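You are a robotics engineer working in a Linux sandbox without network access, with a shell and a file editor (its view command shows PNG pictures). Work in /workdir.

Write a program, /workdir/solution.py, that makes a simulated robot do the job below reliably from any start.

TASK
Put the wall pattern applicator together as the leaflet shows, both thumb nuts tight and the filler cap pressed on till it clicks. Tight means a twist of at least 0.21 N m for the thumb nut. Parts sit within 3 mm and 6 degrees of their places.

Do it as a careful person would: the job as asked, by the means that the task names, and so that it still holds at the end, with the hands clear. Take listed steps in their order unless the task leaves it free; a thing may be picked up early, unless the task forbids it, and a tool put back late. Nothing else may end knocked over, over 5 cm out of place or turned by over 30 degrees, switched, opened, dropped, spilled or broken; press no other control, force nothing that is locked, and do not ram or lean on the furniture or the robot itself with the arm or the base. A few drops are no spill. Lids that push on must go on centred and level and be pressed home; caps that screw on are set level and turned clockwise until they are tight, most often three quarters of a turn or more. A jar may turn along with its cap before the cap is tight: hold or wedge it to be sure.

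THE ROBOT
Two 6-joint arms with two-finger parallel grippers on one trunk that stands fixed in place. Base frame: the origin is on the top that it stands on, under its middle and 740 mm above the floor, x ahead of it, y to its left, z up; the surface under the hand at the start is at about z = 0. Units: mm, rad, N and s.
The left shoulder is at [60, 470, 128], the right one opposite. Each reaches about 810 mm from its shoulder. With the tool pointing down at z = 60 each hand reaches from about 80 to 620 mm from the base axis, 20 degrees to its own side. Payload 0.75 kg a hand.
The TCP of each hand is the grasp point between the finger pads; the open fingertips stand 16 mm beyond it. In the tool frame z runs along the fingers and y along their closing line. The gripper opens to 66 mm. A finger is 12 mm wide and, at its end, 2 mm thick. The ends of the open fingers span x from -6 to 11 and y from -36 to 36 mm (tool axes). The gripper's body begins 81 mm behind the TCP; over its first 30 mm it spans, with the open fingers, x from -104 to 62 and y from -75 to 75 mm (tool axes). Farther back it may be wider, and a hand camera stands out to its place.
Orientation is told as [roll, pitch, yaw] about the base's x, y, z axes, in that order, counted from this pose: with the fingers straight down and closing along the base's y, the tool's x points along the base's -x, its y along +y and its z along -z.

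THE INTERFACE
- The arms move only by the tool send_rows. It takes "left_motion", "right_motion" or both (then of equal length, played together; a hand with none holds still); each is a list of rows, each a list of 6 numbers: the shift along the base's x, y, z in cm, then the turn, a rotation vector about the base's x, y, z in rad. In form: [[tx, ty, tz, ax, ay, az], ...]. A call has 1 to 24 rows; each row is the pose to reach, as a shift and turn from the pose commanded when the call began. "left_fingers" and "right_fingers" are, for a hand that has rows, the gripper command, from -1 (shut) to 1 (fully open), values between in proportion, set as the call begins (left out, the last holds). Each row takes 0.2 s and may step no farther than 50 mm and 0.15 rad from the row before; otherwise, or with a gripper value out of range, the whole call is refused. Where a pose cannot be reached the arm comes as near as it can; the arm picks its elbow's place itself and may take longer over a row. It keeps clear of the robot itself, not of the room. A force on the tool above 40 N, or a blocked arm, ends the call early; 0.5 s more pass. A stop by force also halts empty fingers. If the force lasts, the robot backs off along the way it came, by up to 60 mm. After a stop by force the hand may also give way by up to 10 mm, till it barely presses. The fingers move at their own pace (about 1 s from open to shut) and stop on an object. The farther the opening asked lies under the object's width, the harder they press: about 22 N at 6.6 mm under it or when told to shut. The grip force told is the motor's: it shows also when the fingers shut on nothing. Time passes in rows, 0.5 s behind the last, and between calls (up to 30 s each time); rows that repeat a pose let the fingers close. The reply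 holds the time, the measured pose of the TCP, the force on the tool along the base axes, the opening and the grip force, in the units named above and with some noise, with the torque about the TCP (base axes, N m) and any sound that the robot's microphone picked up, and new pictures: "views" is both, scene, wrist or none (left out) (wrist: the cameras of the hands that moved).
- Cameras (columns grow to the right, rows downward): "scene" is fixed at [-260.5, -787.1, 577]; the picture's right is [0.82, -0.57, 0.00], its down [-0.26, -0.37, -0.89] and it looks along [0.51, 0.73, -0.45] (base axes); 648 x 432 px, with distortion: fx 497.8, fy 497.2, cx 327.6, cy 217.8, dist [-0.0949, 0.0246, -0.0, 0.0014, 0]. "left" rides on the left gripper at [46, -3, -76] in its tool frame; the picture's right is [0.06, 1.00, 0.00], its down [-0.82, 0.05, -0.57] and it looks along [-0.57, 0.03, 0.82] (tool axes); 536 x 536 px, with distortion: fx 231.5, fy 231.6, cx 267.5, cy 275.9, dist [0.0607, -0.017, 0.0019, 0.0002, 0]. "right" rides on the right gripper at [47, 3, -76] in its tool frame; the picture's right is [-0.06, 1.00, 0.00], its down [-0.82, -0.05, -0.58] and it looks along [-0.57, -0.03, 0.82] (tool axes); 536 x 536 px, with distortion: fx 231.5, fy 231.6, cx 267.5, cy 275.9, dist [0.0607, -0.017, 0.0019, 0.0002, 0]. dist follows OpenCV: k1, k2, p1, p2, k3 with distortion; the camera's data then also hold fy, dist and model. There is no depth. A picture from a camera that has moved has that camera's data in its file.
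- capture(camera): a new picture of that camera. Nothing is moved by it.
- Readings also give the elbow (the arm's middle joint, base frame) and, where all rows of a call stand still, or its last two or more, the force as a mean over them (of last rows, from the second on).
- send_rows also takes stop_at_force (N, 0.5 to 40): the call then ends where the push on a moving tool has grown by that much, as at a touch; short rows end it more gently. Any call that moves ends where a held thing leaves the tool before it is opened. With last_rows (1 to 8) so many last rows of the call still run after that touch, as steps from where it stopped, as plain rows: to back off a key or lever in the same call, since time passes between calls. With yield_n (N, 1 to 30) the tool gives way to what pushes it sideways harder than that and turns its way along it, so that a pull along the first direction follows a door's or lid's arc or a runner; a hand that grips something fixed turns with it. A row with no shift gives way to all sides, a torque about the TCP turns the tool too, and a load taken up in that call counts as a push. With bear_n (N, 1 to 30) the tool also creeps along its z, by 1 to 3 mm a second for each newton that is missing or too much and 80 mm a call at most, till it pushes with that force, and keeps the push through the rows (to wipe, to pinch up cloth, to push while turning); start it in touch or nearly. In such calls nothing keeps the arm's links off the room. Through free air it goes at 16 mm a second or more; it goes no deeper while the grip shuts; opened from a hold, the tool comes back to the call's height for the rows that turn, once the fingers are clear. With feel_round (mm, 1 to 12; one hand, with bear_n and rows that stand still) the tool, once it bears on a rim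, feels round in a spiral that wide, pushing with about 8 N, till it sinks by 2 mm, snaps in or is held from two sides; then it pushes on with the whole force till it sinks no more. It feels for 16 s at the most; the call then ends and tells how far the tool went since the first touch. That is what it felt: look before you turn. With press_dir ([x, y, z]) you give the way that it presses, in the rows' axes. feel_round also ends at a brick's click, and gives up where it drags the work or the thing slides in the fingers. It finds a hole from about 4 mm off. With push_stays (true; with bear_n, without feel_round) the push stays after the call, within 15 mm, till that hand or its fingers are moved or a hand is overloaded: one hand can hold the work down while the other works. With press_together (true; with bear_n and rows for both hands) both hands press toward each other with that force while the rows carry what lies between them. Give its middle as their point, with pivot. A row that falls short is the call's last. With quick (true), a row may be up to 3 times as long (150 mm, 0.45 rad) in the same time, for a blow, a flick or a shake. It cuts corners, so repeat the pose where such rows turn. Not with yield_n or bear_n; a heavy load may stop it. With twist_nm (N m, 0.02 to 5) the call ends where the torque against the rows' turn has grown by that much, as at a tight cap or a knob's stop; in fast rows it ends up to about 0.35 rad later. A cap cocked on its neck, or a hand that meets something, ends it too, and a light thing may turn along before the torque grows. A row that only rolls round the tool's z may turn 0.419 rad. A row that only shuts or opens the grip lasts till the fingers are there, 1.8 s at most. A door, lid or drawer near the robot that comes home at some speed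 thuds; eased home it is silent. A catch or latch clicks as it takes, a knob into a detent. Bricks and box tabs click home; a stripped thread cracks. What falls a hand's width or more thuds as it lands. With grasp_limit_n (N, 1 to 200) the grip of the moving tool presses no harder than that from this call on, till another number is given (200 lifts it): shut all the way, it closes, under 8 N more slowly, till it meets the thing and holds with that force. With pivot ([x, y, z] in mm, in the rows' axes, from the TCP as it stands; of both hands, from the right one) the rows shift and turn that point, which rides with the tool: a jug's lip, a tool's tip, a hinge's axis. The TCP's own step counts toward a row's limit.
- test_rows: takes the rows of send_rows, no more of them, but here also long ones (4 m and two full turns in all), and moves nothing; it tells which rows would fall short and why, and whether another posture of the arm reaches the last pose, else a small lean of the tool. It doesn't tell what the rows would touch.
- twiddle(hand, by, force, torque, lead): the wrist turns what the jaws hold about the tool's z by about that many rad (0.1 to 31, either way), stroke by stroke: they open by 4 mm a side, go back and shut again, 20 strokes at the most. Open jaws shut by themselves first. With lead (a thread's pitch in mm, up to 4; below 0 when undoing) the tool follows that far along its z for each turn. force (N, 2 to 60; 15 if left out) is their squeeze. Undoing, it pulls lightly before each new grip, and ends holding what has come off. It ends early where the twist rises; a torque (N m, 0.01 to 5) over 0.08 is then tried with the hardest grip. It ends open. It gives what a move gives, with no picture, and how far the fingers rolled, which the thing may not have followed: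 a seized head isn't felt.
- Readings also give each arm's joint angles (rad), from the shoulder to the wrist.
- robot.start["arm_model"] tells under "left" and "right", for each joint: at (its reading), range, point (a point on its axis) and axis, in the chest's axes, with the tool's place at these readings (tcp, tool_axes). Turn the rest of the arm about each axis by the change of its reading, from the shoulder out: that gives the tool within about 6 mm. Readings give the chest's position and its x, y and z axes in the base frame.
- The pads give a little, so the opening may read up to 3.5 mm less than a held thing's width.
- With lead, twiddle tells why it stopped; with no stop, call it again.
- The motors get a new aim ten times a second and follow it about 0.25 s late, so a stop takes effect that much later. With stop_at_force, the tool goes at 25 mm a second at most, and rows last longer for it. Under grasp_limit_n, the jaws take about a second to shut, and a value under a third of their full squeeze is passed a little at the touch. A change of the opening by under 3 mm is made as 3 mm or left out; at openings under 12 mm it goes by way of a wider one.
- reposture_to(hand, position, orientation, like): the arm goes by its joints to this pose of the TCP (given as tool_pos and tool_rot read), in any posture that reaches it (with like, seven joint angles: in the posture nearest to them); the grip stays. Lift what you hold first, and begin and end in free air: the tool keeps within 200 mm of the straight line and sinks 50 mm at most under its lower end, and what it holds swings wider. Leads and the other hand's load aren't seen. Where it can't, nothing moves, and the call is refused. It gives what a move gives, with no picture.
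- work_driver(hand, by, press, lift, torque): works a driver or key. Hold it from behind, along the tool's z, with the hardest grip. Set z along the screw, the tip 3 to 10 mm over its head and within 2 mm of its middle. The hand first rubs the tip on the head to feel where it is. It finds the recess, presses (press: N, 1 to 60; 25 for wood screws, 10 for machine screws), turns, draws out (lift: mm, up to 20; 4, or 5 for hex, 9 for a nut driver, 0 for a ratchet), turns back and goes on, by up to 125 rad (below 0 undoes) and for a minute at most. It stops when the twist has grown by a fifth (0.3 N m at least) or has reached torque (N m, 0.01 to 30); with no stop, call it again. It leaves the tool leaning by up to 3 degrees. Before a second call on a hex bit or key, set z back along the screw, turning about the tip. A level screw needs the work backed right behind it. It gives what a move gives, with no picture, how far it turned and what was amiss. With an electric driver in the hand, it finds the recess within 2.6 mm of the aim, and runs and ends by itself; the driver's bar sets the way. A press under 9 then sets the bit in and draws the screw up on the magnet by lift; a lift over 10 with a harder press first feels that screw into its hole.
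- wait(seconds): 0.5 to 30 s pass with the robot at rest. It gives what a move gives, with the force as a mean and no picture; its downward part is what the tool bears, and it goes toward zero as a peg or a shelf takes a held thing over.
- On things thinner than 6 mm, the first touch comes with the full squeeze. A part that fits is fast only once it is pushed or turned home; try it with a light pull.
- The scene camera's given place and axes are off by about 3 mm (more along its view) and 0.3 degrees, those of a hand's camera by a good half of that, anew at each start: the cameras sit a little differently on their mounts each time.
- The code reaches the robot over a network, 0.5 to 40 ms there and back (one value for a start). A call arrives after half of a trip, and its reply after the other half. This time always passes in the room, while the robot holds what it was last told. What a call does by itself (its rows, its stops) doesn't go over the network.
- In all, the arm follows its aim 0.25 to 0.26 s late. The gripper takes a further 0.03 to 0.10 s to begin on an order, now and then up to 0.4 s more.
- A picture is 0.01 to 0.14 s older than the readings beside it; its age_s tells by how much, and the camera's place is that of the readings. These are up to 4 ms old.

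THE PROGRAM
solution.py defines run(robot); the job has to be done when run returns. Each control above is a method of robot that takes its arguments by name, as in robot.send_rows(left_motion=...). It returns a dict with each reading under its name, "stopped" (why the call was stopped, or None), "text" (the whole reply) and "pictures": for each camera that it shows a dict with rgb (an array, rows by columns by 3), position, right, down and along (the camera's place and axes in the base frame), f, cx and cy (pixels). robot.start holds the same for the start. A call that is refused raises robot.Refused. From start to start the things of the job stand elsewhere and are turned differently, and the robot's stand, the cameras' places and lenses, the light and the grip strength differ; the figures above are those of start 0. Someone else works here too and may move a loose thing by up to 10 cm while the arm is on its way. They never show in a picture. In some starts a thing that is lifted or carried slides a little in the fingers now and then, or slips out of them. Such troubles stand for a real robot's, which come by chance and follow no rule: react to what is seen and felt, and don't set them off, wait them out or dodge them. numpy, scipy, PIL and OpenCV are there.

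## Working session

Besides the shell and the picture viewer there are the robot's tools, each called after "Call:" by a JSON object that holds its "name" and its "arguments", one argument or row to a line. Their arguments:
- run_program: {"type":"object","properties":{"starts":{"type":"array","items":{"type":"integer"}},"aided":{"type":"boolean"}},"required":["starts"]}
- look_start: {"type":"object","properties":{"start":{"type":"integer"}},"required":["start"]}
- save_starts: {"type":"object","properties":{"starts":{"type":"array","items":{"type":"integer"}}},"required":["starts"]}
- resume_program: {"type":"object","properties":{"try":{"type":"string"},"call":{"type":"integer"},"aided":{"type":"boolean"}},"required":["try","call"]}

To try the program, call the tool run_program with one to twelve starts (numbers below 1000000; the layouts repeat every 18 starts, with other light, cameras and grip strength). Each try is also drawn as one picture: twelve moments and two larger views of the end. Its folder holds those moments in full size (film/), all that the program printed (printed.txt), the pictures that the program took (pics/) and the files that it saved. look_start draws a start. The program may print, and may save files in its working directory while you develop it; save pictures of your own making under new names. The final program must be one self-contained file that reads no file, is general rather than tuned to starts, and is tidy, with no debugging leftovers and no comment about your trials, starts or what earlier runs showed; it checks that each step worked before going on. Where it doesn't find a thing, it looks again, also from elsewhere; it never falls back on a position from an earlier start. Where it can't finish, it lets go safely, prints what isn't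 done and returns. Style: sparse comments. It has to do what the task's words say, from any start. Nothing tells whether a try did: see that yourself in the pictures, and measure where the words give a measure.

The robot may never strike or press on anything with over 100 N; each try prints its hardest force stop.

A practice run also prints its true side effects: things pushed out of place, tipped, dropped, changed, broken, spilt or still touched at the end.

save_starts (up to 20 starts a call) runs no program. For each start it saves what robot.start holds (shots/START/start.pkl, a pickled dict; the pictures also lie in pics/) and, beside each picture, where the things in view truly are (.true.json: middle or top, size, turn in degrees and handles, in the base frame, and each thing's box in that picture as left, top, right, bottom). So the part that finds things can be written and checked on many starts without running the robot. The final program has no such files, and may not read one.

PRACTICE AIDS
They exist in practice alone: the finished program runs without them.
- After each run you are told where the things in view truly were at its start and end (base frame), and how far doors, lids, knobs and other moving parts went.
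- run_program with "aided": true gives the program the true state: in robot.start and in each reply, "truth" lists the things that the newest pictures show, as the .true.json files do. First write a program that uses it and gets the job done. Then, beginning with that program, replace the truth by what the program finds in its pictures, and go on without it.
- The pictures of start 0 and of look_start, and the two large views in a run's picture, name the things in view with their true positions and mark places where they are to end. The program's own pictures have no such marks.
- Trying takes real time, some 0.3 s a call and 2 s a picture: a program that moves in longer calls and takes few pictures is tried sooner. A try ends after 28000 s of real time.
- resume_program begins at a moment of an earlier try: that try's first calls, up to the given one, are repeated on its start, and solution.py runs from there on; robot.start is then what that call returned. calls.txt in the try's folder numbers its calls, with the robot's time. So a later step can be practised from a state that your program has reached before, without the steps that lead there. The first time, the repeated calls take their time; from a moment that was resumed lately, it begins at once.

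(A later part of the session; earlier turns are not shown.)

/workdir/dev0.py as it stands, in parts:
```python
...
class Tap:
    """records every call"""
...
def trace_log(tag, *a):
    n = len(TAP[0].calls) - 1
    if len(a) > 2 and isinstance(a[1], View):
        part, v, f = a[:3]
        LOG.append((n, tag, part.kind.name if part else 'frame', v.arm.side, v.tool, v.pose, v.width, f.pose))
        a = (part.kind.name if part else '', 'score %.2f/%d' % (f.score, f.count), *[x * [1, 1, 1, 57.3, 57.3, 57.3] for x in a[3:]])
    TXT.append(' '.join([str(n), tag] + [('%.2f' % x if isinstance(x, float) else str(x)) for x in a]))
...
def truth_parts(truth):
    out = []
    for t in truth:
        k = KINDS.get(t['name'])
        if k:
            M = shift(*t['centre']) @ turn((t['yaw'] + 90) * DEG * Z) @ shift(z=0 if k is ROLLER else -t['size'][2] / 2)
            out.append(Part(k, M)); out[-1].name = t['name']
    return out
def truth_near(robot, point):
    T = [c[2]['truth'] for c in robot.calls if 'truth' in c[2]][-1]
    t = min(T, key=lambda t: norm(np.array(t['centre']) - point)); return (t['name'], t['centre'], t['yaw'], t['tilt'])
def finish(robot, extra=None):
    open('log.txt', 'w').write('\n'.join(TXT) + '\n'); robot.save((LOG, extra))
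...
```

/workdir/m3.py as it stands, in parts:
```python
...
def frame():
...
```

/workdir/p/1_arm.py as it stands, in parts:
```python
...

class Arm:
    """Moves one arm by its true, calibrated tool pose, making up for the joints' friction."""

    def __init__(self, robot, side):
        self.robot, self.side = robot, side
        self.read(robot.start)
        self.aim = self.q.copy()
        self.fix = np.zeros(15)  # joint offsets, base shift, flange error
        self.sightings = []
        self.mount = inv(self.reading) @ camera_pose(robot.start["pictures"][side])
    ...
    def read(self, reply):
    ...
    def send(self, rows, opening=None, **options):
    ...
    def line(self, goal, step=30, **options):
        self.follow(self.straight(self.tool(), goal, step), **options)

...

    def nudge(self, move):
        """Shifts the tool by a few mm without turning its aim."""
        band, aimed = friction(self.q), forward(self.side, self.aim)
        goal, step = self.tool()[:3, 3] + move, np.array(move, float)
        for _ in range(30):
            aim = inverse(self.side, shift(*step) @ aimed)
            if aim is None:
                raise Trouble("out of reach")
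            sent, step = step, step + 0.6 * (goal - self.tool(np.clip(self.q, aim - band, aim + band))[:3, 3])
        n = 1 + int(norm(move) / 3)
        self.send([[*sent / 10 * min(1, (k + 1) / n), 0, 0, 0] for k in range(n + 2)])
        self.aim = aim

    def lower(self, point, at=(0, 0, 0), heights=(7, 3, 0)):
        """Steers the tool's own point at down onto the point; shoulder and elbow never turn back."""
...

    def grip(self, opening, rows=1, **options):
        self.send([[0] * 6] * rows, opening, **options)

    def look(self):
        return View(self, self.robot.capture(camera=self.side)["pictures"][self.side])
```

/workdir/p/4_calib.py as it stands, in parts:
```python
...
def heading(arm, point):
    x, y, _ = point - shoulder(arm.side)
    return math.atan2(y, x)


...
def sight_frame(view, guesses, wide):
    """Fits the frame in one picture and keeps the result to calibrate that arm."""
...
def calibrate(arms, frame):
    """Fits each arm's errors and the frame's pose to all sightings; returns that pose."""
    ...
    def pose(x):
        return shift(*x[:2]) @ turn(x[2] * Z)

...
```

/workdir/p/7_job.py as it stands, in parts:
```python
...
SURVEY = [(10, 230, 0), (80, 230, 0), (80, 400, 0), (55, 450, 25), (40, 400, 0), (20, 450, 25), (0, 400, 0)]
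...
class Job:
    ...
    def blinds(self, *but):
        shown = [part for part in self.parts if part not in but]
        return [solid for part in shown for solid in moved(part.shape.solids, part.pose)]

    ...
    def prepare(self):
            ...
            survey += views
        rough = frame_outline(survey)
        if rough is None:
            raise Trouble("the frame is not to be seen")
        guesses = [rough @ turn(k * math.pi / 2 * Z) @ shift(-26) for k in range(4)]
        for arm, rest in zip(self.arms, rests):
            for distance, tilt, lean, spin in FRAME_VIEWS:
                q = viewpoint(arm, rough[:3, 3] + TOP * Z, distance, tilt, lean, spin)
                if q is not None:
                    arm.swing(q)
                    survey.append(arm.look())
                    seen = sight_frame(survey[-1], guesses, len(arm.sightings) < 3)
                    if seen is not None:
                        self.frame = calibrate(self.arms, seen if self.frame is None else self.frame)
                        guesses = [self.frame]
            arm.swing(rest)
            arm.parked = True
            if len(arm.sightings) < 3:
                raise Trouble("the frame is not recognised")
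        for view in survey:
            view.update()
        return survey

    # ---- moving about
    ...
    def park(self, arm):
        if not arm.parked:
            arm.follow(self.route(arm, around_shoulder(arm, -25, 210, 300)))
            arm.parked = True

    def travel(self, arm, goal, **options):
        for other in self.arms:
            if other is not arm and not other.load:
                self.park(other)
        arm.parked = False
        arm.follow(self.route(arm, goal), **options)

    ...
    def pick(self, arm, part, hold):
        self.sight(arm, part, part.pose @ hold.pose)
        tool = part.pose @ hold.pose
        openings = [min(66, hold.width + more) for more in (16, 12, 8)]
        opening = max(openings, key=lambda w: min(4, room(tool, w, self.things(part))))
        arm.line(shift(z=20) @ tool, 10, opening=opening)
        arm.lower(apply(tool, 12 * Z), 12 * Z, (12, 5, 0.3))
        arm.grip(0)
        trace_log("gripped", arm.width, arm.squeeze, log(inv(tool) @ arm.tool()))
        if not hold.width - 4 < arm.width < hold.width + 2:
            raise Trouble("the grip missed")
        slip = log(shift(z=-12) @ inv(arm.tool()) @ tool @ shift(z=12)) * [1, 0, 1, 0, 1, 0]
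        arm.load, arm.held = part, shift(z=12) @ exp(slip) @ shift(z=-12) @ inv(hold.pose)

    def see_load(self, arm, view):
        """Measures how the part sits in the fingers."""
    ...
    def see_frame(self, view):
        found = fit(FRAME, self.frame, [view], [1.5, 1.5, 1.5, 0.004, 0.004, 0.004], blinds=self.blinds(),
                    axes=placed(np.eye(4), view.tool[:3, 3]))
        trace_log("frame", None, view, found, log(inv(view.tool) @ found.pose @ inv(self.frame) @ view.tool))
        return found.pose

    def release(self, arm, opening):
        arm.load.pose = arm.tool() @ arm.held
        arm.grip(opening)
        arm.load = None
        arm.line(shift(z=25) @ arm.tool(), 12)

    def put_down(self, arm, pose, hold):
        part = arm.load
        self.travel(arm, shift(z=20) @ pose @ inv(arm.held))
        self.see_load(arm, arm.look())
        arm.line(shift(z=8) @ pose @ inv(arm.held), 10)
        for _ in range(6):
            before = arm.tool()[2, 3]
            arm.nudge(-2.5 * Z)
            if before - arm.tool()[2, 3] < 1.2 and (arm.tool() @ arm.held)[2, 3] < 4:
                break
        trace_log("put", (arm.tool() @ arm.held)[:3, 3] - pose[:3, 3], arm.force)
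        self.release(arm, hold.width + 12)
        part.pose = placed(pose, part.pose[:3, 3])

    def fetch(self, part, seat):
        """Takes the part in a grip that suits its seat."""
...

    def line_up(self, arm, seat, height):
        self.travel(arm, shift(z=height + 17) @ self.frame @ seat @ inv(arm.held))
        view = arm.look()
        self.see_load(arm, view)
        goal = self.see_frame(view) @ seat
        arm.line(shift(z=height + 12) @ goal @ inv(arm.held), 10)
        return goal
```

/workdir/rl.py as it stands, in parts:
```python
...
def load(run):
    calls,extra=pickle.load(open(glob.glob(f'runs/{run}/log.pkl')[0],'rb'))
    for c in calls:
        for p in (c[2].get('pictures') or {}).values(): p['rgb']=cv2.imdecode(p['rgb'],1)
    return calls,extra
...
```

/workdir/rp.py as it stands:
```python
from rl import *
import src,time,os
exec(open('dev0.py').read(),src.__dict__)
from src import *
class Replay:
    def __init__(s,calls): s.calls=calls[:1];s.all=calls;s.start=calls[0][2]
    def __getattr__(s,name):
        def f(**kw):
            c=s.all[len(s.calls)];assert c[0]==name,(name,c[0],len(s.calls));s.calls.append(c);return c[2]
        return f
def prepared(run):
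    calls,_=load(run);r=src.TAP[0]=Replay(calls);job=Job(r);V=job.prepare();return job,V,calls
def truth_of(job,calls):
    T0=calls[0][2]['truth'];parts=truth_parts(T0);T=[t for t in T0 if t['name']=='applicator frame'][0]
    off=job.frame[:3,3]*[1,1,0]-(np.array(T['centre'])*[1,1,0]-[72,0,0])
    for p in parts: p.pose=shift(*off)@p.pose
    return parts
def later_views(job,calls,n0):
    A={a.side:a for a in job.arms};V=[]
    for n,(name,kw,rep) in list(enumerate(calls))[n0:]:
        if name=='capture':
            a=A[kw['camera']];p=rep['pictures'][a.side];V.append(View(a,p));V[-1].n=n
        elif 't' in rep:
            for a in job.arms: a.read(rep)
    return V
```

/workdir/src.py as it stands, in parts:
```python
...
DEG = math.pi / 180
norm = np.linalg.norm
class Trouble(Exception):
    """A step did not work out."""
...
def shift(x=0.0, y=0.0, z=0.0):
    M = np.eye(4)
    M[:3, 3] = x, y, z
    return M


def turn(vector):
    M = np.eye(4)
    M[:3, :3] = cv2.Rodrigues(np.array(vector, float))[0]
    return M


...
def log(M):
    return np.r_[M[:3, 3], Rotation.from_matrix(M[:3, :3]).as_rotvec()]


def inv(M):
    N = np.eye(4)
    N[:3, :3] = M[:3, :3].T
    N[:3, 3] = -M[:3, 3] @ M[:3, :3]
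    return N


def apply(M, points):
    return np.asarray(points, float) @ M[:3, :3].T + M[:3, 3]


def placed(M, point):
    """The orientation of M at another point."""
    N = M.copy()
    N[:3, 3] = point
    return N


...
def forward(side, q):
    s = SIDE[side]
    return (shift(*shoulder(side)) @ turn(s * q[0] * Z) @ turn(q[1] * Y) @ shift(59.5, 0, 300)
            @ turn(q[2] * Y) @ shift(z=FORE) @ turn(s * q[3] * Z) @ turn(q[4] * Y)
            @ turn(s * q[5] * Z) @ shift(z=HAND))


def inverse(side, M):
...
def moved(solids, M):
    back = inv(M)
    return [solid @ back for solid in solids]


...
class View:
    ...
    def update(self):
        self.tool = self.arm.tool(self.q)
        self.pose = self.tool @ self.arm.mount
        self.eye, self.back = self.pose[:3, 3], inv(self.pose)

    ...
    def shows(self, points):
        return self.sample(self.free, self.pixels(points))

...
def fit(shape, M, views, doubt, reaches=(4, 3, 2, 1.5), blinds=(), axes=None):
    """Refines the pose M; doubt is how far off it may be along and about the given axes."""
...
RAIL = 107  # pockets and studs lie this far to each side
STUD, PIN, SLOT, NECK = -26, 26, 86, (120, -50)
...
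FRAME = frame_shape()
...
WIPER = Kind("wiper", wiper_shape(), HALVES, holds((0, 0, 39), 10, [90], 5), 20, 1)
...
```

```bash
cd /workdir
python3 - <<'E'
s=open('p/1_arm.py').read()
a=s.index('    def nudge(');b=s.index('    def grip(')
s=s[:a]+'''    def step(self, shifts, twist=(0, 0, 0), **options):
        """Rows as plain shifts of the aim."""
        aimed = forward(self.side, self.aim)
        self.send([[*np.array(move) / 10, *twist] for move in shifts], **options)
        aim = inverse(self.side, placed(turn(twist) @ aimed, aimed[:3, 3] + shifts[-1]))
        self.aim = self.q.copy() if aim is None else aim

    def slide(self, move, **options):
        n = min(20, 1 + int(norm(move) / 2.5))
        self.step([move * min(1, (k + 1) / n) for k in range(n + 2)], **options)

    def align(self, goal, at=(0, 0, 0), within=0.5, angle=0.02, tries=6):
        """Corrects the pose by hops that always end the same way, which leaves the joints' friction the same."""
        side = turn(heading(self, goal[:3, 3]) * Z)[:3, 1]
        for k in range(tries):
            tool = self.tool()
            twist = log(goal @ inv(tool))[3:]
            miss = apply(goal, at) - apply(tool, at)
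            if k and norm(miss * [1, 1, 0.3]) < within + 0.08 * k and (norm(twist) < angle or k > 3):
                break
            twist *= norm(twist) > 0.8 * angle and k in (1, 3)
            move = (0.7 if k > 1 else 1) * miss - np.cross(twist, tool[:3, :3] @ at) + 3 * (k == 0) * Z
            self.step([move + up * Z + aside * side for up, aside in HOP], twist)
        return apply(self.tool(), at) - apply(goal, at)

'''+s[b:]
s=s.replace('''class Arm:
''','''HOP = [(9, 2), (16, 6), (16, 6), (11, 3), (7, 0), (3, 0), (1, 0), (0, 0), (0, 0), (0, 0)]


class Arm:
''')
open('p/1_arm.py','w').write(s)
s=open('p/4_calib.py').read()
s=s.replace("        if q is not None:\n            return q\n    return None","        if q is not None and q[2] > 0.65:\n            return q\n    return None")
open('p/4_calib.py','w').write(s)
s=open('p/7_job.py').read()
s=s.replace('''        for view in survey:
            view.update()
        return survey
''','''        for view in survey[:2 * len(SURVEY)]:
            view.update()
            if view.shows(apply(self.frame, FRAME.points)).mean() > 0.5:
                sight_frame(view, guesses, False)
        self.frame = calibrate(self.arms, self.frame)
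        for view in survey:
            view.update()
        return survey
''')
s=s.replace('''        arm.line(shift(z=20) @ tool, 10, opening=opening)
        arm.lower(apply(tool, 12 * Z), 12 * Z, (12, 5, 0.3))
''','''        above = apply(part.pose, part.shape.cloud)[:, 2].max() - apply(tool, 16.6 * Z)[2]
        above = min(above, 24) + 3 if opening < hold.width + 16 else 12
        arm.line(shift(z=above + 5) @ tool, 10, opening=opening)
        miss = arm.align(shift(z=above) @ tool, 12 * Z, 0.8)
        arm.slide(-(above + miss[2]) * Z)
''')
s=s.replace("            arm.nudge(-2.5 * Z)\n","            arm.slide(-2.5 * Z)\n")
a=s.index('    def line_up(')
s=s[:a]+'''    def line_up(self, arm, seat):
        """Brings the load above its seat and returns that seat as seen from there."""
        height = arm.load.kind.entry
        self.travel(arm, shift(z=height + 14) @ self.frame @ seat @ inv(arm.held))
        view = arm.look()
        self.see_load(arm, view)
        goal = self.see_frame(view) @ seat
        arm.line(shift(z=height + 7) @ goal @ inv(arm.held), 10)
        return goal

    def enter(self, arm, goal, depth, offset=(0, 0, 0)):
        """Lowers the load from just above its seat; tells how high above the seat it got to."""
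        height = arm.load.kind.entry + 2.5
        miss = arm.align(shift(z=height) @ goal @ shift(*offset) @ inv(arm.held), arm.held[:3, 3],
                         angle=min(0.02, 0.5 / norm(arm.load.shape.cloud, axis=1).max()))
        trace_log("aligned", miss, log(inv(goal) @ arm.tool() @ arm.held)[3:] / DEG)
        arm.slide(-(2.5 + miss[2] + depth) * Z)
        trace_log("entered", log(inv(goal) @ arm.tool() @ arm.held) * [1, 1, 1, 57, 57, 57], arm.force)
        return (arm.tool() @ arm.held)[2, 3] - goal[2, 3]

    def insert(self, arm, seat):
        kind = arm.load.kind
        for k, (x, y) in enumerate([(0, 0), (0, 0), (1.3, 0), (-1.3, 0), (0, 1.3), (0, -1.3)]):
            if k % 3 == 0:
                goal = self.line_up(arm, seat)
            height = self.enter(arm, goal, 5, (x, y, 0))
            if height < kind.entry - 2.5:
                arm.slide((kind.loose - height) * Z)
                height = (arm.tool() @ arm.held)[2, 3] - goal[2, 3]
                trace_log("sunk", log(inv(goal) @ arm.tool() @ arm.held) * [1, 1, 1, 57, 57, 57], arm.force)
                return goal
            arm.line(shift(z=kind.entry + 7) @ goal @ inv(arm.held), 10)
        raise Trouble("it does not go in")
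'''
open('p/7_job.py','w').write(s)
E
cat >> dev0.py <<'E'
def setup(robot):
    job = Job(robot); job.prepare(); job.parts = truth_parts(robot.start['truth'])
    T = [t for t in robot.start['truth'] if t['name'] == 'applicator frame'][0]
    off = job.frame[:3, 3] * [1, 1, 0] - (np.array(T['centre']) * [1, 1, 0] - [72, 0, 0]); trace_log('offset', off)
    for p in job.parts: p.pose = shift(*off) @ p.pose
    job.off = off
    return job
def reseed(job, part):
    job.arms[0].robot.capture(camera='scene')
    new = [p for p in truth_parts(TAP[0].calls[-1][2]['truth']) if p.name == part.name]
    for p in new: p.pose = shift(*job.off) @ p.pose
    new = [p for p in new if all(norm(p.pose[:3, 3] - o.pose[:3, 3]) > 12 for o in job.parts if o is not part)]
    if new: part.pose = min(new, key=lambda p: norm(p.pose[:3, 3] - part.pose[:3, 3])).pose
E
cat > dev_c.py <<'E'
def run(robot):
    robot = TAP[0] = Tap(robot)
    try:
        job = setup(robot); N = lambda n: [p for p in job.parts if p.name == n]
        blocks = sorted(N('bearing block'), key=lambda p: -p.pose[1, 3])
        todo = [(p, shift(x, s * RAIL, 44)) for p, (s, x) in zip(blocks, itertools.product((1, -1), (52, 0, -52)))]
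        todo += [(N(n + ' roller')[0], shift(x, 0, 60.5)) for n, x in (('sponge', 0), ('pattern', -52), ('scoop', 52))]
        todo += [(N('paint wiper')[0], shift(SLOT, 0, 36))]
        todo += [(p, shift(0, s * RAIL, 70)) for p, s in zip(sorted(N('keeper bar'), key=lambda p: -p.pose[1, 3]), (1, -1))]
        for part, seat0 in todo:
          for attempt in range(2):
            try:
                arm, hold, seat = job.fetch(part, seat0)
                goal = job.insert(arm, seat)
                if part.kind is WIPER:
                    for k in range(3): arm.slide(-3 * Z); trace_log('more', (arm.tool() @ arm.held)[2, 3], arm.force)
                job.release(arm, hold.width + 6); part.pose = job.frame @ seat
                v = arm.look(); trace_log('truth', truth_near(robot, part.pose[:3, 3]))
                f = fit(part.shape, goal, [v], [1, 1, 3, .03, .03, .03], blinds=moved(FRAME.solids, job.frame) + job.blinds(part)); trace_log('seen', part, v, f, log(inv(goal) @ f.pose))
                break
            except Trouble as e:
                trace_log('TROUBLE', e)
                for a in job.arms: a.grip(66); a.load = None
                reseed(job, part)
        for a in job.arms: job.park(a)
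    except Exception: trace_log(traceback.format_exc())
    finally: finish(robot)
E
python3 build.py dev0.py dev_c.py; python3 - <<'E'
import json
for st in range(18):
    T=json.load(open(f'/workdir/shots/{st}/pics/000_scene.true.json'))['things']
    print(st,[t['centre'][:2] for t in T if t['name']=='applicator frame'],[(t['centre'],t['tilt']) for t in T if t['name']=='paint wiper'],[(t['centre'],t['tilt']) for t in T if t['name']=='keeper bar'])
E
```

```text
0 [[387.0, 80.0]] [([461.0, -210.0, 28.0], 2)] [([436.0, -403.0, 5.0], 0), ([299.0, -157.0, 5.0], 0)]
1 [[387.0, 30.0]] [([563.0, -280.0, 5.0], 81)] [([136.0, -228.0, 5.0], 0), ([205.0, -402.0, 5.0], 0)]
2 [[387.0, -20.0]] [([461.0, -310.0, 28.0], 2)] [([177.0, -285.0, 5.0], 0), ([384.0, -491.0, 5.0], 0)]
3 [[337.0, 80.0]] [([519.0, -100.0, 5.0], 81)] [([253.0, -294.0, 13.0], 0), ([262.0, -142.0, 5.0], 0)]
4 [[387.0, 80.0]] [([461.0, -210.0, 28.0], 2)] [([364.0, -269.0, 13.0], 0), ([268.0, -387.0, 5.0], 0)]
5 [[387.0, 80.0]] [([461.0, -210.0, 28.0], 2)] [([102.0, -193.0, 5.0], 0), ([347.0, -337.0, 9.0], 30)]
6 [[337.0, 30.0]] [([578.0, -166.0, 5.0], 81)] [([94.0, 124.0, 5.0], 0), ([72.0, -205.0, 5.0], 0)]
7 [[337.0, 130.0]] [([360.0, -207.0, 5.0], 81)] [([80.0, -85.0, 5.0], 0), ([105.0, -215.0, 5.0], 0)]
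8 [[387.0, 80.0]] [([561.0, -281.0, 5.0], 81)] [([121.0, -90.0, 5.0], 0), ([325.0, -254.0, 11.0], 5)]
9 [[337.0, -70.0]] [([478.0, -314.0, 5.0], 81)] [([60.0, -261.0, 5.0], 0), ([349.0, -511.0, 5.0], 0)]
10 [[387.0, 80.0]] [([461.0, -210.0, 28.0], 2)] [([389.0, -383.0, 5.0], 0), ([159.0, -128.0, 5.0], 0)]
11 [[337.0, 130.0]] [([411.0, -160.0, 28.0], 2)] [([290.0, -230.0, 11.0], 6), ([266.0, -342.0, 5.0], 0)]
12 [[387.0, 80.0]] [([461.0, -210.0, 28.0], 2)] [([230.0, -232.0, 5.0], 0), ([215.0, -335.0, 10.0], 4)]
13 [[387.0, 80.0]] [([399.0, -183.0, 5.0], 81)] [([183.0, -187.0, 5.0], 0), ([283.0, -316.0, 5.0], 0)]
14 [[387.0, 80.0]] [([461.0, -210.0, 28.0], 2)] [([373.0, -377.0, 9.0], 24), ([607.0, -205.0, 5.0], 0)]
15 [[387.0, 80.0]] [([461.0, -210.0, 28.0], 2)] [([381.0, -395.0, 5.0], 0), ([143.0, -325.0, 5.0], 0)]
16 [[387.0, 180.0]] [([225.0, -301.0, 5.0], 81)] [([311.0, -165.0, 13.0], 0), ([308.0, -237.0, 13.0], 0)]
17 [[387.0, -20.0]] [([461.0, -310.0, 28.0], 2)] [([110.0, -269.0, 5.0], 0), ([280.0, -363.0, 12.0], 6)]
```

Call:
{"name": "run_program", "arguments": {
  "starts": [0,2,10],
  "aided": true
}}

```text
start 0: the program ran to its end; ended at 872 s after 467 calls; force stops 0; side effects: none; picture: runs/015_start0/film.png
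truly, at the start (base frame, mm): bearing block middle [219.0, -264.0, 13.0], turned 48.0 degrees; bearing block middle [549.0, -219.0, 13.0], turned -92.0 degrees; bearing block middle [115.0, -191.0, 13.0], turned -117.0 degrees; bearing block middle [62.0, -175.0, 13.0], turned -22.0 degrees; bearing block middle [322.0, -322.0, 13.0], turned -143.0 degrees; bearing block middle [384.0, -97.0, 13.0], turned -116.0 degrees; pattern roller middle [351.0, 375.0, 40.0], turned -90.0 degrees; sponge roller middle [441.0, 375.0, 40.0], turned -90.0 degrees; scoop roller middle [261.0, 375.0, 40.0], turned -90.0 degrees; keeper bar middle [436.0, -403.0, 5.0], turned 70.0 degrees; keeper bar middle [299.0, -157.0, 5.0], turned -165.0 degrees; paint wiper middle [461.0, -210.0, 28.0], turned -90.0 degrees; thumb nut middle [610.0, -180.0, 8.0], turned 58.0 degrees; thumb nut middle [135.0, 62.0, 8.0], turned 88.0 degrees; filler cap middle [584.0, -39.0, 8.0], turned -50.0 degrees; applicator frame middle [387.0, 80.0, 48.0], turned -90.0 degrees
truly, at the end (base frame, mm): bearing block middle [314.0, -27.0, 57.0], turned -90.0 degrees; bearing block middle [366.0, -27.0, 57.0], turned -90.0 degrees; pattern roller middle [263.0, 81.0, 63.0], turned -90.0 degrees; sponge roller middle [314.0, 81.0, 61.0], turned -90.0 degrees; scoop roller middle [365.0, 85.0, 64.0], turned -90.0 degrees; keeper bar middle [315.0, -27.0, 75.0], turned 90.0 degrees; keeper bar middle [314.0, 187.0, 77.0], turned 91.0 degrees; paint wiper middle [401.0, 81.0, 63.0], turned -90.0 degrees; thumb nut middle [610.0, -180.0, 8.0], turned 58.0 degrees; thumb nut middle [135.0, 62.0, 8.0], turned 88.0 degrees; filler cap middle [584.0, -39.0, 8.0], turned -50.0 degrees; concealed hinge middle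 [282.0, -587.0, 26.0], turned -90.0 degrees; concealed hinge middle [282.0, -493.0, 26.0], turned -90.0 degrees; hinge damper middle [400.0, -540.0, 11.0], turned -90.0 degrees; hinge damper middle [400.0, -600.0, 11.0], turned -90.0 degrees; arm cover middle [465.0, -540.0, 7.0], turned -90.0 degrees

start 2: the program ran to its end; ended at 719 s after 383 calls; force stops 0; side effects: none; picture: runs/015_start2/film.png
truly, at the start (base frame, mm): bearing block middle [410.0, -193.0, 13.0], turned -118.0 degrees; bearing block middle [159.0, 9.0, 13.0], turned 16.0 degrees; bearing block middle [127.0, -95.0, 13.0], turned 21.0 degrees; bearing block middle [147.0, -199.0, 13.0], turned -17.0 degrees; bearing block middle [207.0, -182.0, 13.0], turned -113.0 degrees; bearing block middle [294.0, -358.0, 13.0], turned 128.0 degrees; pattern roller middle [350.0, 275.0, 40.0], turned -90.0 degrees; sponge roller middle [440.0, 275.0, 40.0], turned -90.0 degrees; scoop roller middle [260.0, 275.0, 40.0], turned -90.0 degrees; keeper bar middle [177.0, -285.0, 5.0], turned 95.0 degrees; keeper bar middle [384.0, -491.0, 5.0], turned 80.0 degrees; paint wiper middle [461.0, -310.0, 28.0], turned -90.0 degrees; thumb nut middle [374.0, -306.0, 8.0], turned 30.0 degrees; thumb nut middle [400.0, -249.0, 8.0], turned 137.0 degrees; filler cap middle [520.0, -392.0, 8.0], turned 30.0 degrees; applicator frame middle [387.0, -20.0, 48.0], turned -90.0 degrees
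truly, at the end (base frame, mm):

start 10: the program ran to its end; ended at 723 s after 378 calls; force stops 0; side effects: pr bar1 is still touched; picture: runs/015_start10/film.png
truly, at the start (base frame, mm): bearing block middle [105.0, -278.0, 13.0], turned 50.0 degrees; bearing block middle [163.0, 30.0, 13.0], turned -74.0 degrees; bearing block middle [351.0, -174.0, 13.0], turned 80.0 degrees; bearing block middle [329.0, -122.0, 13.0], turned -37.0 degrees; bearing block middle [245.0, -267.0, 13.0], turned -179.0 degrees; bearing block middle [272.0, -188.0, 13.0], turned -38.0 degrees; pattern roller middle [350.0, 375.0, 40.0], turned -90.0 degrees; sponge roller middle [440.0, 375.0, 40.0], turned -90.0 degrees; scoop roller middle [260.0, 375.0, 40.0], turned -90.0 degrees; keeper bar middle [389.0, -383.0, 5.0], turned 164.0 degrees; keeper bar middle [159.0, -128.0, 5.0], turned -40.0 degrees; paint wiper middle [461.0, -210.0, 28.0], turned -90.0 degrees; thumb nut middle [275.0, -99.0, 8.0], turned -136.0 degrees; thumb nut middle [628.0, -205.0, 8.0], turned 89.0 degrees; applicator frame middle [387.0, 80.0, 48.0], turned -90.0 degrees; concealed hinge middle [283.0, -493.0, 26.0], turned -90.0 degrees
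truly, at the end (base frame, mm): bearing block middle [263.0, -28.0, 57.0], turned -90.0 degrees; bearing block middle [367.0, 186.0, 57.0], turned 90.0 degrees; bearing block middle [263.0, 187.0, 57.0], turned -90.0 degrees; bearing block middle [315.0, -27.0, 57.0], turned 90.0 degrees; bearing block middle [367.0, -27.0, 57.0], turned -90.0 degrees; pattern roller middle [263.0, 81.0, 61.0], turned -90.0 degrees; sponge roller middle [314.0, 80.0, 61.0], turned -90.0 degrees; scoop roller middle [367.0, 80.0, 61.0], turned -90.0 degrees; keeper bar middle [389.0, -383.0, 5.0], turned 164.0 degrees; keeper bar middle [159.0, -128.0, 5.0], turned -40.0 degrees; paint wiper middle [399.0, 78.0, 71.0], turned -91.0 degrees; thumb nut middle [275.0, -99.0, 8.0], turned -136.0 degrees; thumb nut middle [628.0, -205.0, 8.0], turned 89.0 degrees; filler cap middle [170.0, -259.0, 8.0], turned 0.0 degrees; applicator frame middle [387.0, 80.0, 48.0], turned -90.0 degrees; concealed hinge middle [283.0, -587.0, 26.0], turned -90.0 degrees
```

```bash
cd /workdir; grep -vE " (frame|load|slide\?|offset) " runs/015_start0/log.txt | cut -c1-140 | sed -n '/roller/,$p'; grep -hE "TROUBLE|Error|truth" runs/015_start*/log.txt | cut -c1-100
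```

```text
298 plan roller True left 0.32 0.00 [312.61  77.04  60.5 ]
305 pick roller score 0.83/126 [-0.09  2.   -0.1   0.    0.    0.  ]
313 gripped 49.00 21.90 [-0.23 -0.67  1.5  -0.   -0.01 -0.01]
320 aligned [-0.07  0.44  0.77] [-0.05 -0.05 -0.22]
321 entered [ 0.24 -0.23  8.38 -0.05 -0.06 -0.19] [ 0.9 -1.   1.2]
322 sunk [ 0.16 -0.31  4.59 -0.04 -0.06 -0.18] [0.9 1.2 1.5]
325 truth ('sponge roller', [315.0, 80.0, 61.0], -90.0, 9)
325 seen roller score 1.00/60 [-0.04  0.    1.38 -0.51 -0.   -0.07]
325 plan roller True left 1.11 0.44 [260.61  77.26  60.5 ]
329 pick roller score 0.77/117 [ 0.15 -4.   -0.86  0.    0.    0.  ]
334 gripped 49.00 21.90 [-0.42  0.01  0.4  -0.    0.    0.01]
341 aligned [-0.35 -0.19 -0.69] [ 0.19 -0.11 -0.14]
342 entered [-0.64  0.26  9.13  0.19 -0.12 -0.11] [ 0.4 -0.3 -0.2]
343 sunk [-0.49 -0.32  5.05  0.19 -0.13 -0.21] [-0.2 -1.2 -0.2]
346 truth ('pattern roller', [263.0, 83.0, 64.0], -90.0, 9)
346 seen roller score 0.68/56 [-0.2  -0.    3.2   0.52  0.   -0.25]
346 plan roller True left 1.31 0.44 [364.61  76.83  60.5 ]
350 pick roller score 0.62/133 [-2.07 -6.   -1.4   0.    0.    0.  ]
355 gripped 49.00 21.60 [-0.02 -0.16  0.98  0.    0.01 -0.01]
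361 aligned [-0.5   0.08  0.16] [-0.06  0.01  0.03]
362 entered [-1.99 -0.7  10.44 -0.16 -0.1   0.06] [ 3.8 -3.5 -0.1]
363 sunk [-2.07 -1.05  5.03 -0.33 -0.22  0.2 ] [ 4.5 -4.5  0.5]
366 truth ('scoop roller', [366.0, 85.0, 64.0], -90.0, 9)
366 seen roller score 0.98/58 [ 0.18  0.   -0.39  0.63 -0.    0.53]
366 plan wiper True right 2.76 1.00 [398.61  76.68  36.  ]
373 pick wiper score 0.66/249 [-3.62 -2.57 -0.83  0.    0.    0.  ]
377 gripped 11.20 21.60 [-0.48  0.17 -0.74 -0.   -0.    0.  ]
386 aligned [ 0.42 -0.15 -0.96] [-0.41  0.02  0.09]
387 entered [ 0.6  -0.2  17.9  -0.18 -0.03  0.19] [2.9 4.6 0. ]
394 aligned [ 0.01 -0.14 -6.35] [-0.46  0.12 -0.09]
395 entered [-0.38 -0.5  14.16 -0.57  0.17 -0.05] [ 4.4  7.5 -0.9]
396 sunk [ 0.31  0.24  8.29  0.11 -0.15 -0.01] [3.9 5.3 0.6]
397 more 40.06 [5.  4.9 1.6]
398 more 39.16 [3.3 2.7 1.1]
399 more 38.54 [2.9 3.9 3.5]
402 truth ('applicator frame', [386.0, 80.0, 48.0], -90.0, 0)
402 seen wiper score 0.70/117 [-0.45  0.09  8.55  0.48  1.34 -0.33]
402 plan keeper bar False right 0.43 0.11 [ 120. -100.    0.]
406 pick keeper bar score 0.93/307 [-2.3  -0.24 -0.85  0.    0.    0.  ]
411 gripped 19.00 22.40 [-0.46 -0.18 -0.25 -0.    0.01 -0.01]
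419 put [-0.21 -0.29 -0.2 ] [-1.7 -2.   6.7]
421 plan keeper bar True left 1.01 0.00 [313.06 184.04  70.  ]
428 pick keeper bar score 0.83/270 [ 0.9  -0.68  2.04  0.    0.    0.  ]
435 gripped 19.00 21.90 [-0.07 -0.97 -3.86  0.   -0.01  0.01]
440 aligned [ 0.21  0.13 -0.43] [0.16 0.27 0.19]
441 entered [ 0.73 -0.56 14.29  0.15  0.16  0.22] [-0.6  0.5 -0.2]
442 sunk [-0.01 -0.05  3.48  0.13  0.4   0.27] [-0.3  1.3  2.5]
445 truth ('keeper bar', [314.0, 187.0, 77.0], 91.0, 2)
445 seen keeper bar score 0.94/120 [-0.76 -0.18  2.94  0.17  1.6   1.07]
445 plan keeper bar True right 0.23 0.00 [312.16 -29.95  70.  ]
450 pick keeper bar score 0.93/310 [-4.42 -1.06 -2.08  0.    0.    0.  ]
454 gripped 19.00 22.00 [ 0.21 -0.31 -0.3   0.   -0.   -0.  ]
460 aligned [-0.13  0.11  1.8 ] [-0.29  0.2   0.06]
461 entered [ 0.08  0.21 17.2  -0.35  0.25  0.01] [0.6 2.3 0.3]
462 sunk [ 0.16  0.44  4.57 -0.76  0.46  0.14] [-0.9  1.3  0.8]
465 truth ('keeper bar', [315.0, -27.0, 75.0], 90.0, 0)
465 seen keeper bar score 0.95/114 [ 0.    0.56 -0.6  -0.15 -0.26  0.1 ]
108 truth ('bearing block', [367.0, 187.0, 57.0], 89.0, 0)
153 truth ('bearing block', [315.0, 187.0, 57.0], 90.0, 0)
197 truth ('bearing block', [263.0, 188.0, 57.0], -90.0, 0)
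224 truth ('bearing block', [367.0, -26.0, 57.0], -90.0, 0)
229 TROUBLE it is not where it was
258 truth ('bearing block', [315.0, -27.0, 57.0], -90.0, 0)
298 truth ('bearing block', [263.0, -28.0, 57.0], -89.0, 0)
325 truth ('sponge roller', [315.0, 80.0, 61.0], -90.0, 9)
346 truth ('pattern roller', [263.0, 83.0, 64.0], -90.0, 9)
366 truth ('scoop roller', [366.0, 85.0, 64.0], -90.0, 9)
402 truth ('applicator frame', [386.0, 80.0, 48.0], -90.0, 0)
445 truth ('keeper bar', [314.0, 187.0, 77.0], 91.0, 2)
465 truth ('keeper bar', [315.0, -27.0, 75.0], 90.0, 0)
85 truth ('bearing block', [366.0, 187.0, 57.0], 90.0, 0)
129 truth ('bearing block', [315.0, 187.0, 57.0], 90.0, 0)
173 truth ('bearing block', [263.0, 187.0, 57.0], -90.0, 0)
196 truth ('bearing block', [367.0, -28.0, 57.0], -89.0, 0)
219 truth ('bearing block', [315.0, -27.0, 57.0], 90.0, 0)
246 truth ('bearing block', [263.0, -27.0, 57.0], -90.0, 0)
268 truth ('sponge roller', [315.0, 80.0, 61.0], -90.0, 9)
289 truth ('pattern roller', [263.0, 81.0, 63.0], -90.0, 10)
310 truth ('scoop roller', [367.0, 85.0, 64.0], -90.0, 9)
364 truth ('applicator frame', [387.0, 80.0, 48.0], -90.0, 0)
83 truth ('bearing block', [367.0, 87.0, 57.0], 90.0, 0)
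103 truth ('bearing block', [314.0, 87.0, 57.0], 90.0, 0)
148 truth ('bearing block', [263.0, 87.0, 57.0], 90.0, 0)
170 truth ('bearing block', [367.0, -127.0, 57.0], -89.0, 0)
191 truth ('bearing block', [314.0, -127.0, 57.0], -90.0, 0)
210 truth ('bearing block', [263.0, -127.0, 57.0], 90.0, 0)
235 truth ('sponge roller', [314.0, -24.0, 64.0], -90.0, 9)
262 truth ('pattern roller', [262.0, -21.0, 61.0], -90.0, 9)
285 truth ('scoop roller', [366.0, -19.0, 61.0], -90.0, 9)
312 truth ('applicator frame', [386.0, -20.0, 48.0], -90.0, 0)
355 truth ('keeper bar', [315.0, 87.0, 75.0], -90.0, 0)
366 TROUBLE stopped in row 5 (right hand): the held thing left the tool; the commanded pose is now t
379 TROUBLE stopped in row 10 (right hand): the held thing left the tool; the commanded pose is now 
```

```bash
cd /workdir; ls; wc -l p/*.py dev*.py
```

```text
a1.py
a2.py
a3.py
a4.py
a5.py
a6.py
base0.py
build.py
cal.py
cam_004_start0.pkl
cam_006_start0.pkl
cam_006_start13.pkl
dev0.py
dev_a.py
dev_b.py
dev_c.py
dev_h.py
eng.py
logs.py
m3.py
m9.py
mont.py
off.py
old
p
pics
plot.py
rl.py
rp.py
runs
sh.py
shots
sight_014_start0.pkl
solution.py
src.py
start0
t1.py
t2.py
t3.py
v
z.py
  114 p/0_base.py
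  145 p/1_arm.py
  306 p/2_view.py
   98 p/3_parts.py
   98 p/4_calib.py
   78 p/5_plan.py
  295 p/7_job.py
   54 dev0.py
   32 dev_a.py
   20 dev_b.py
   27 dev_c.py
    8 dev_h.py
 1275 total
```

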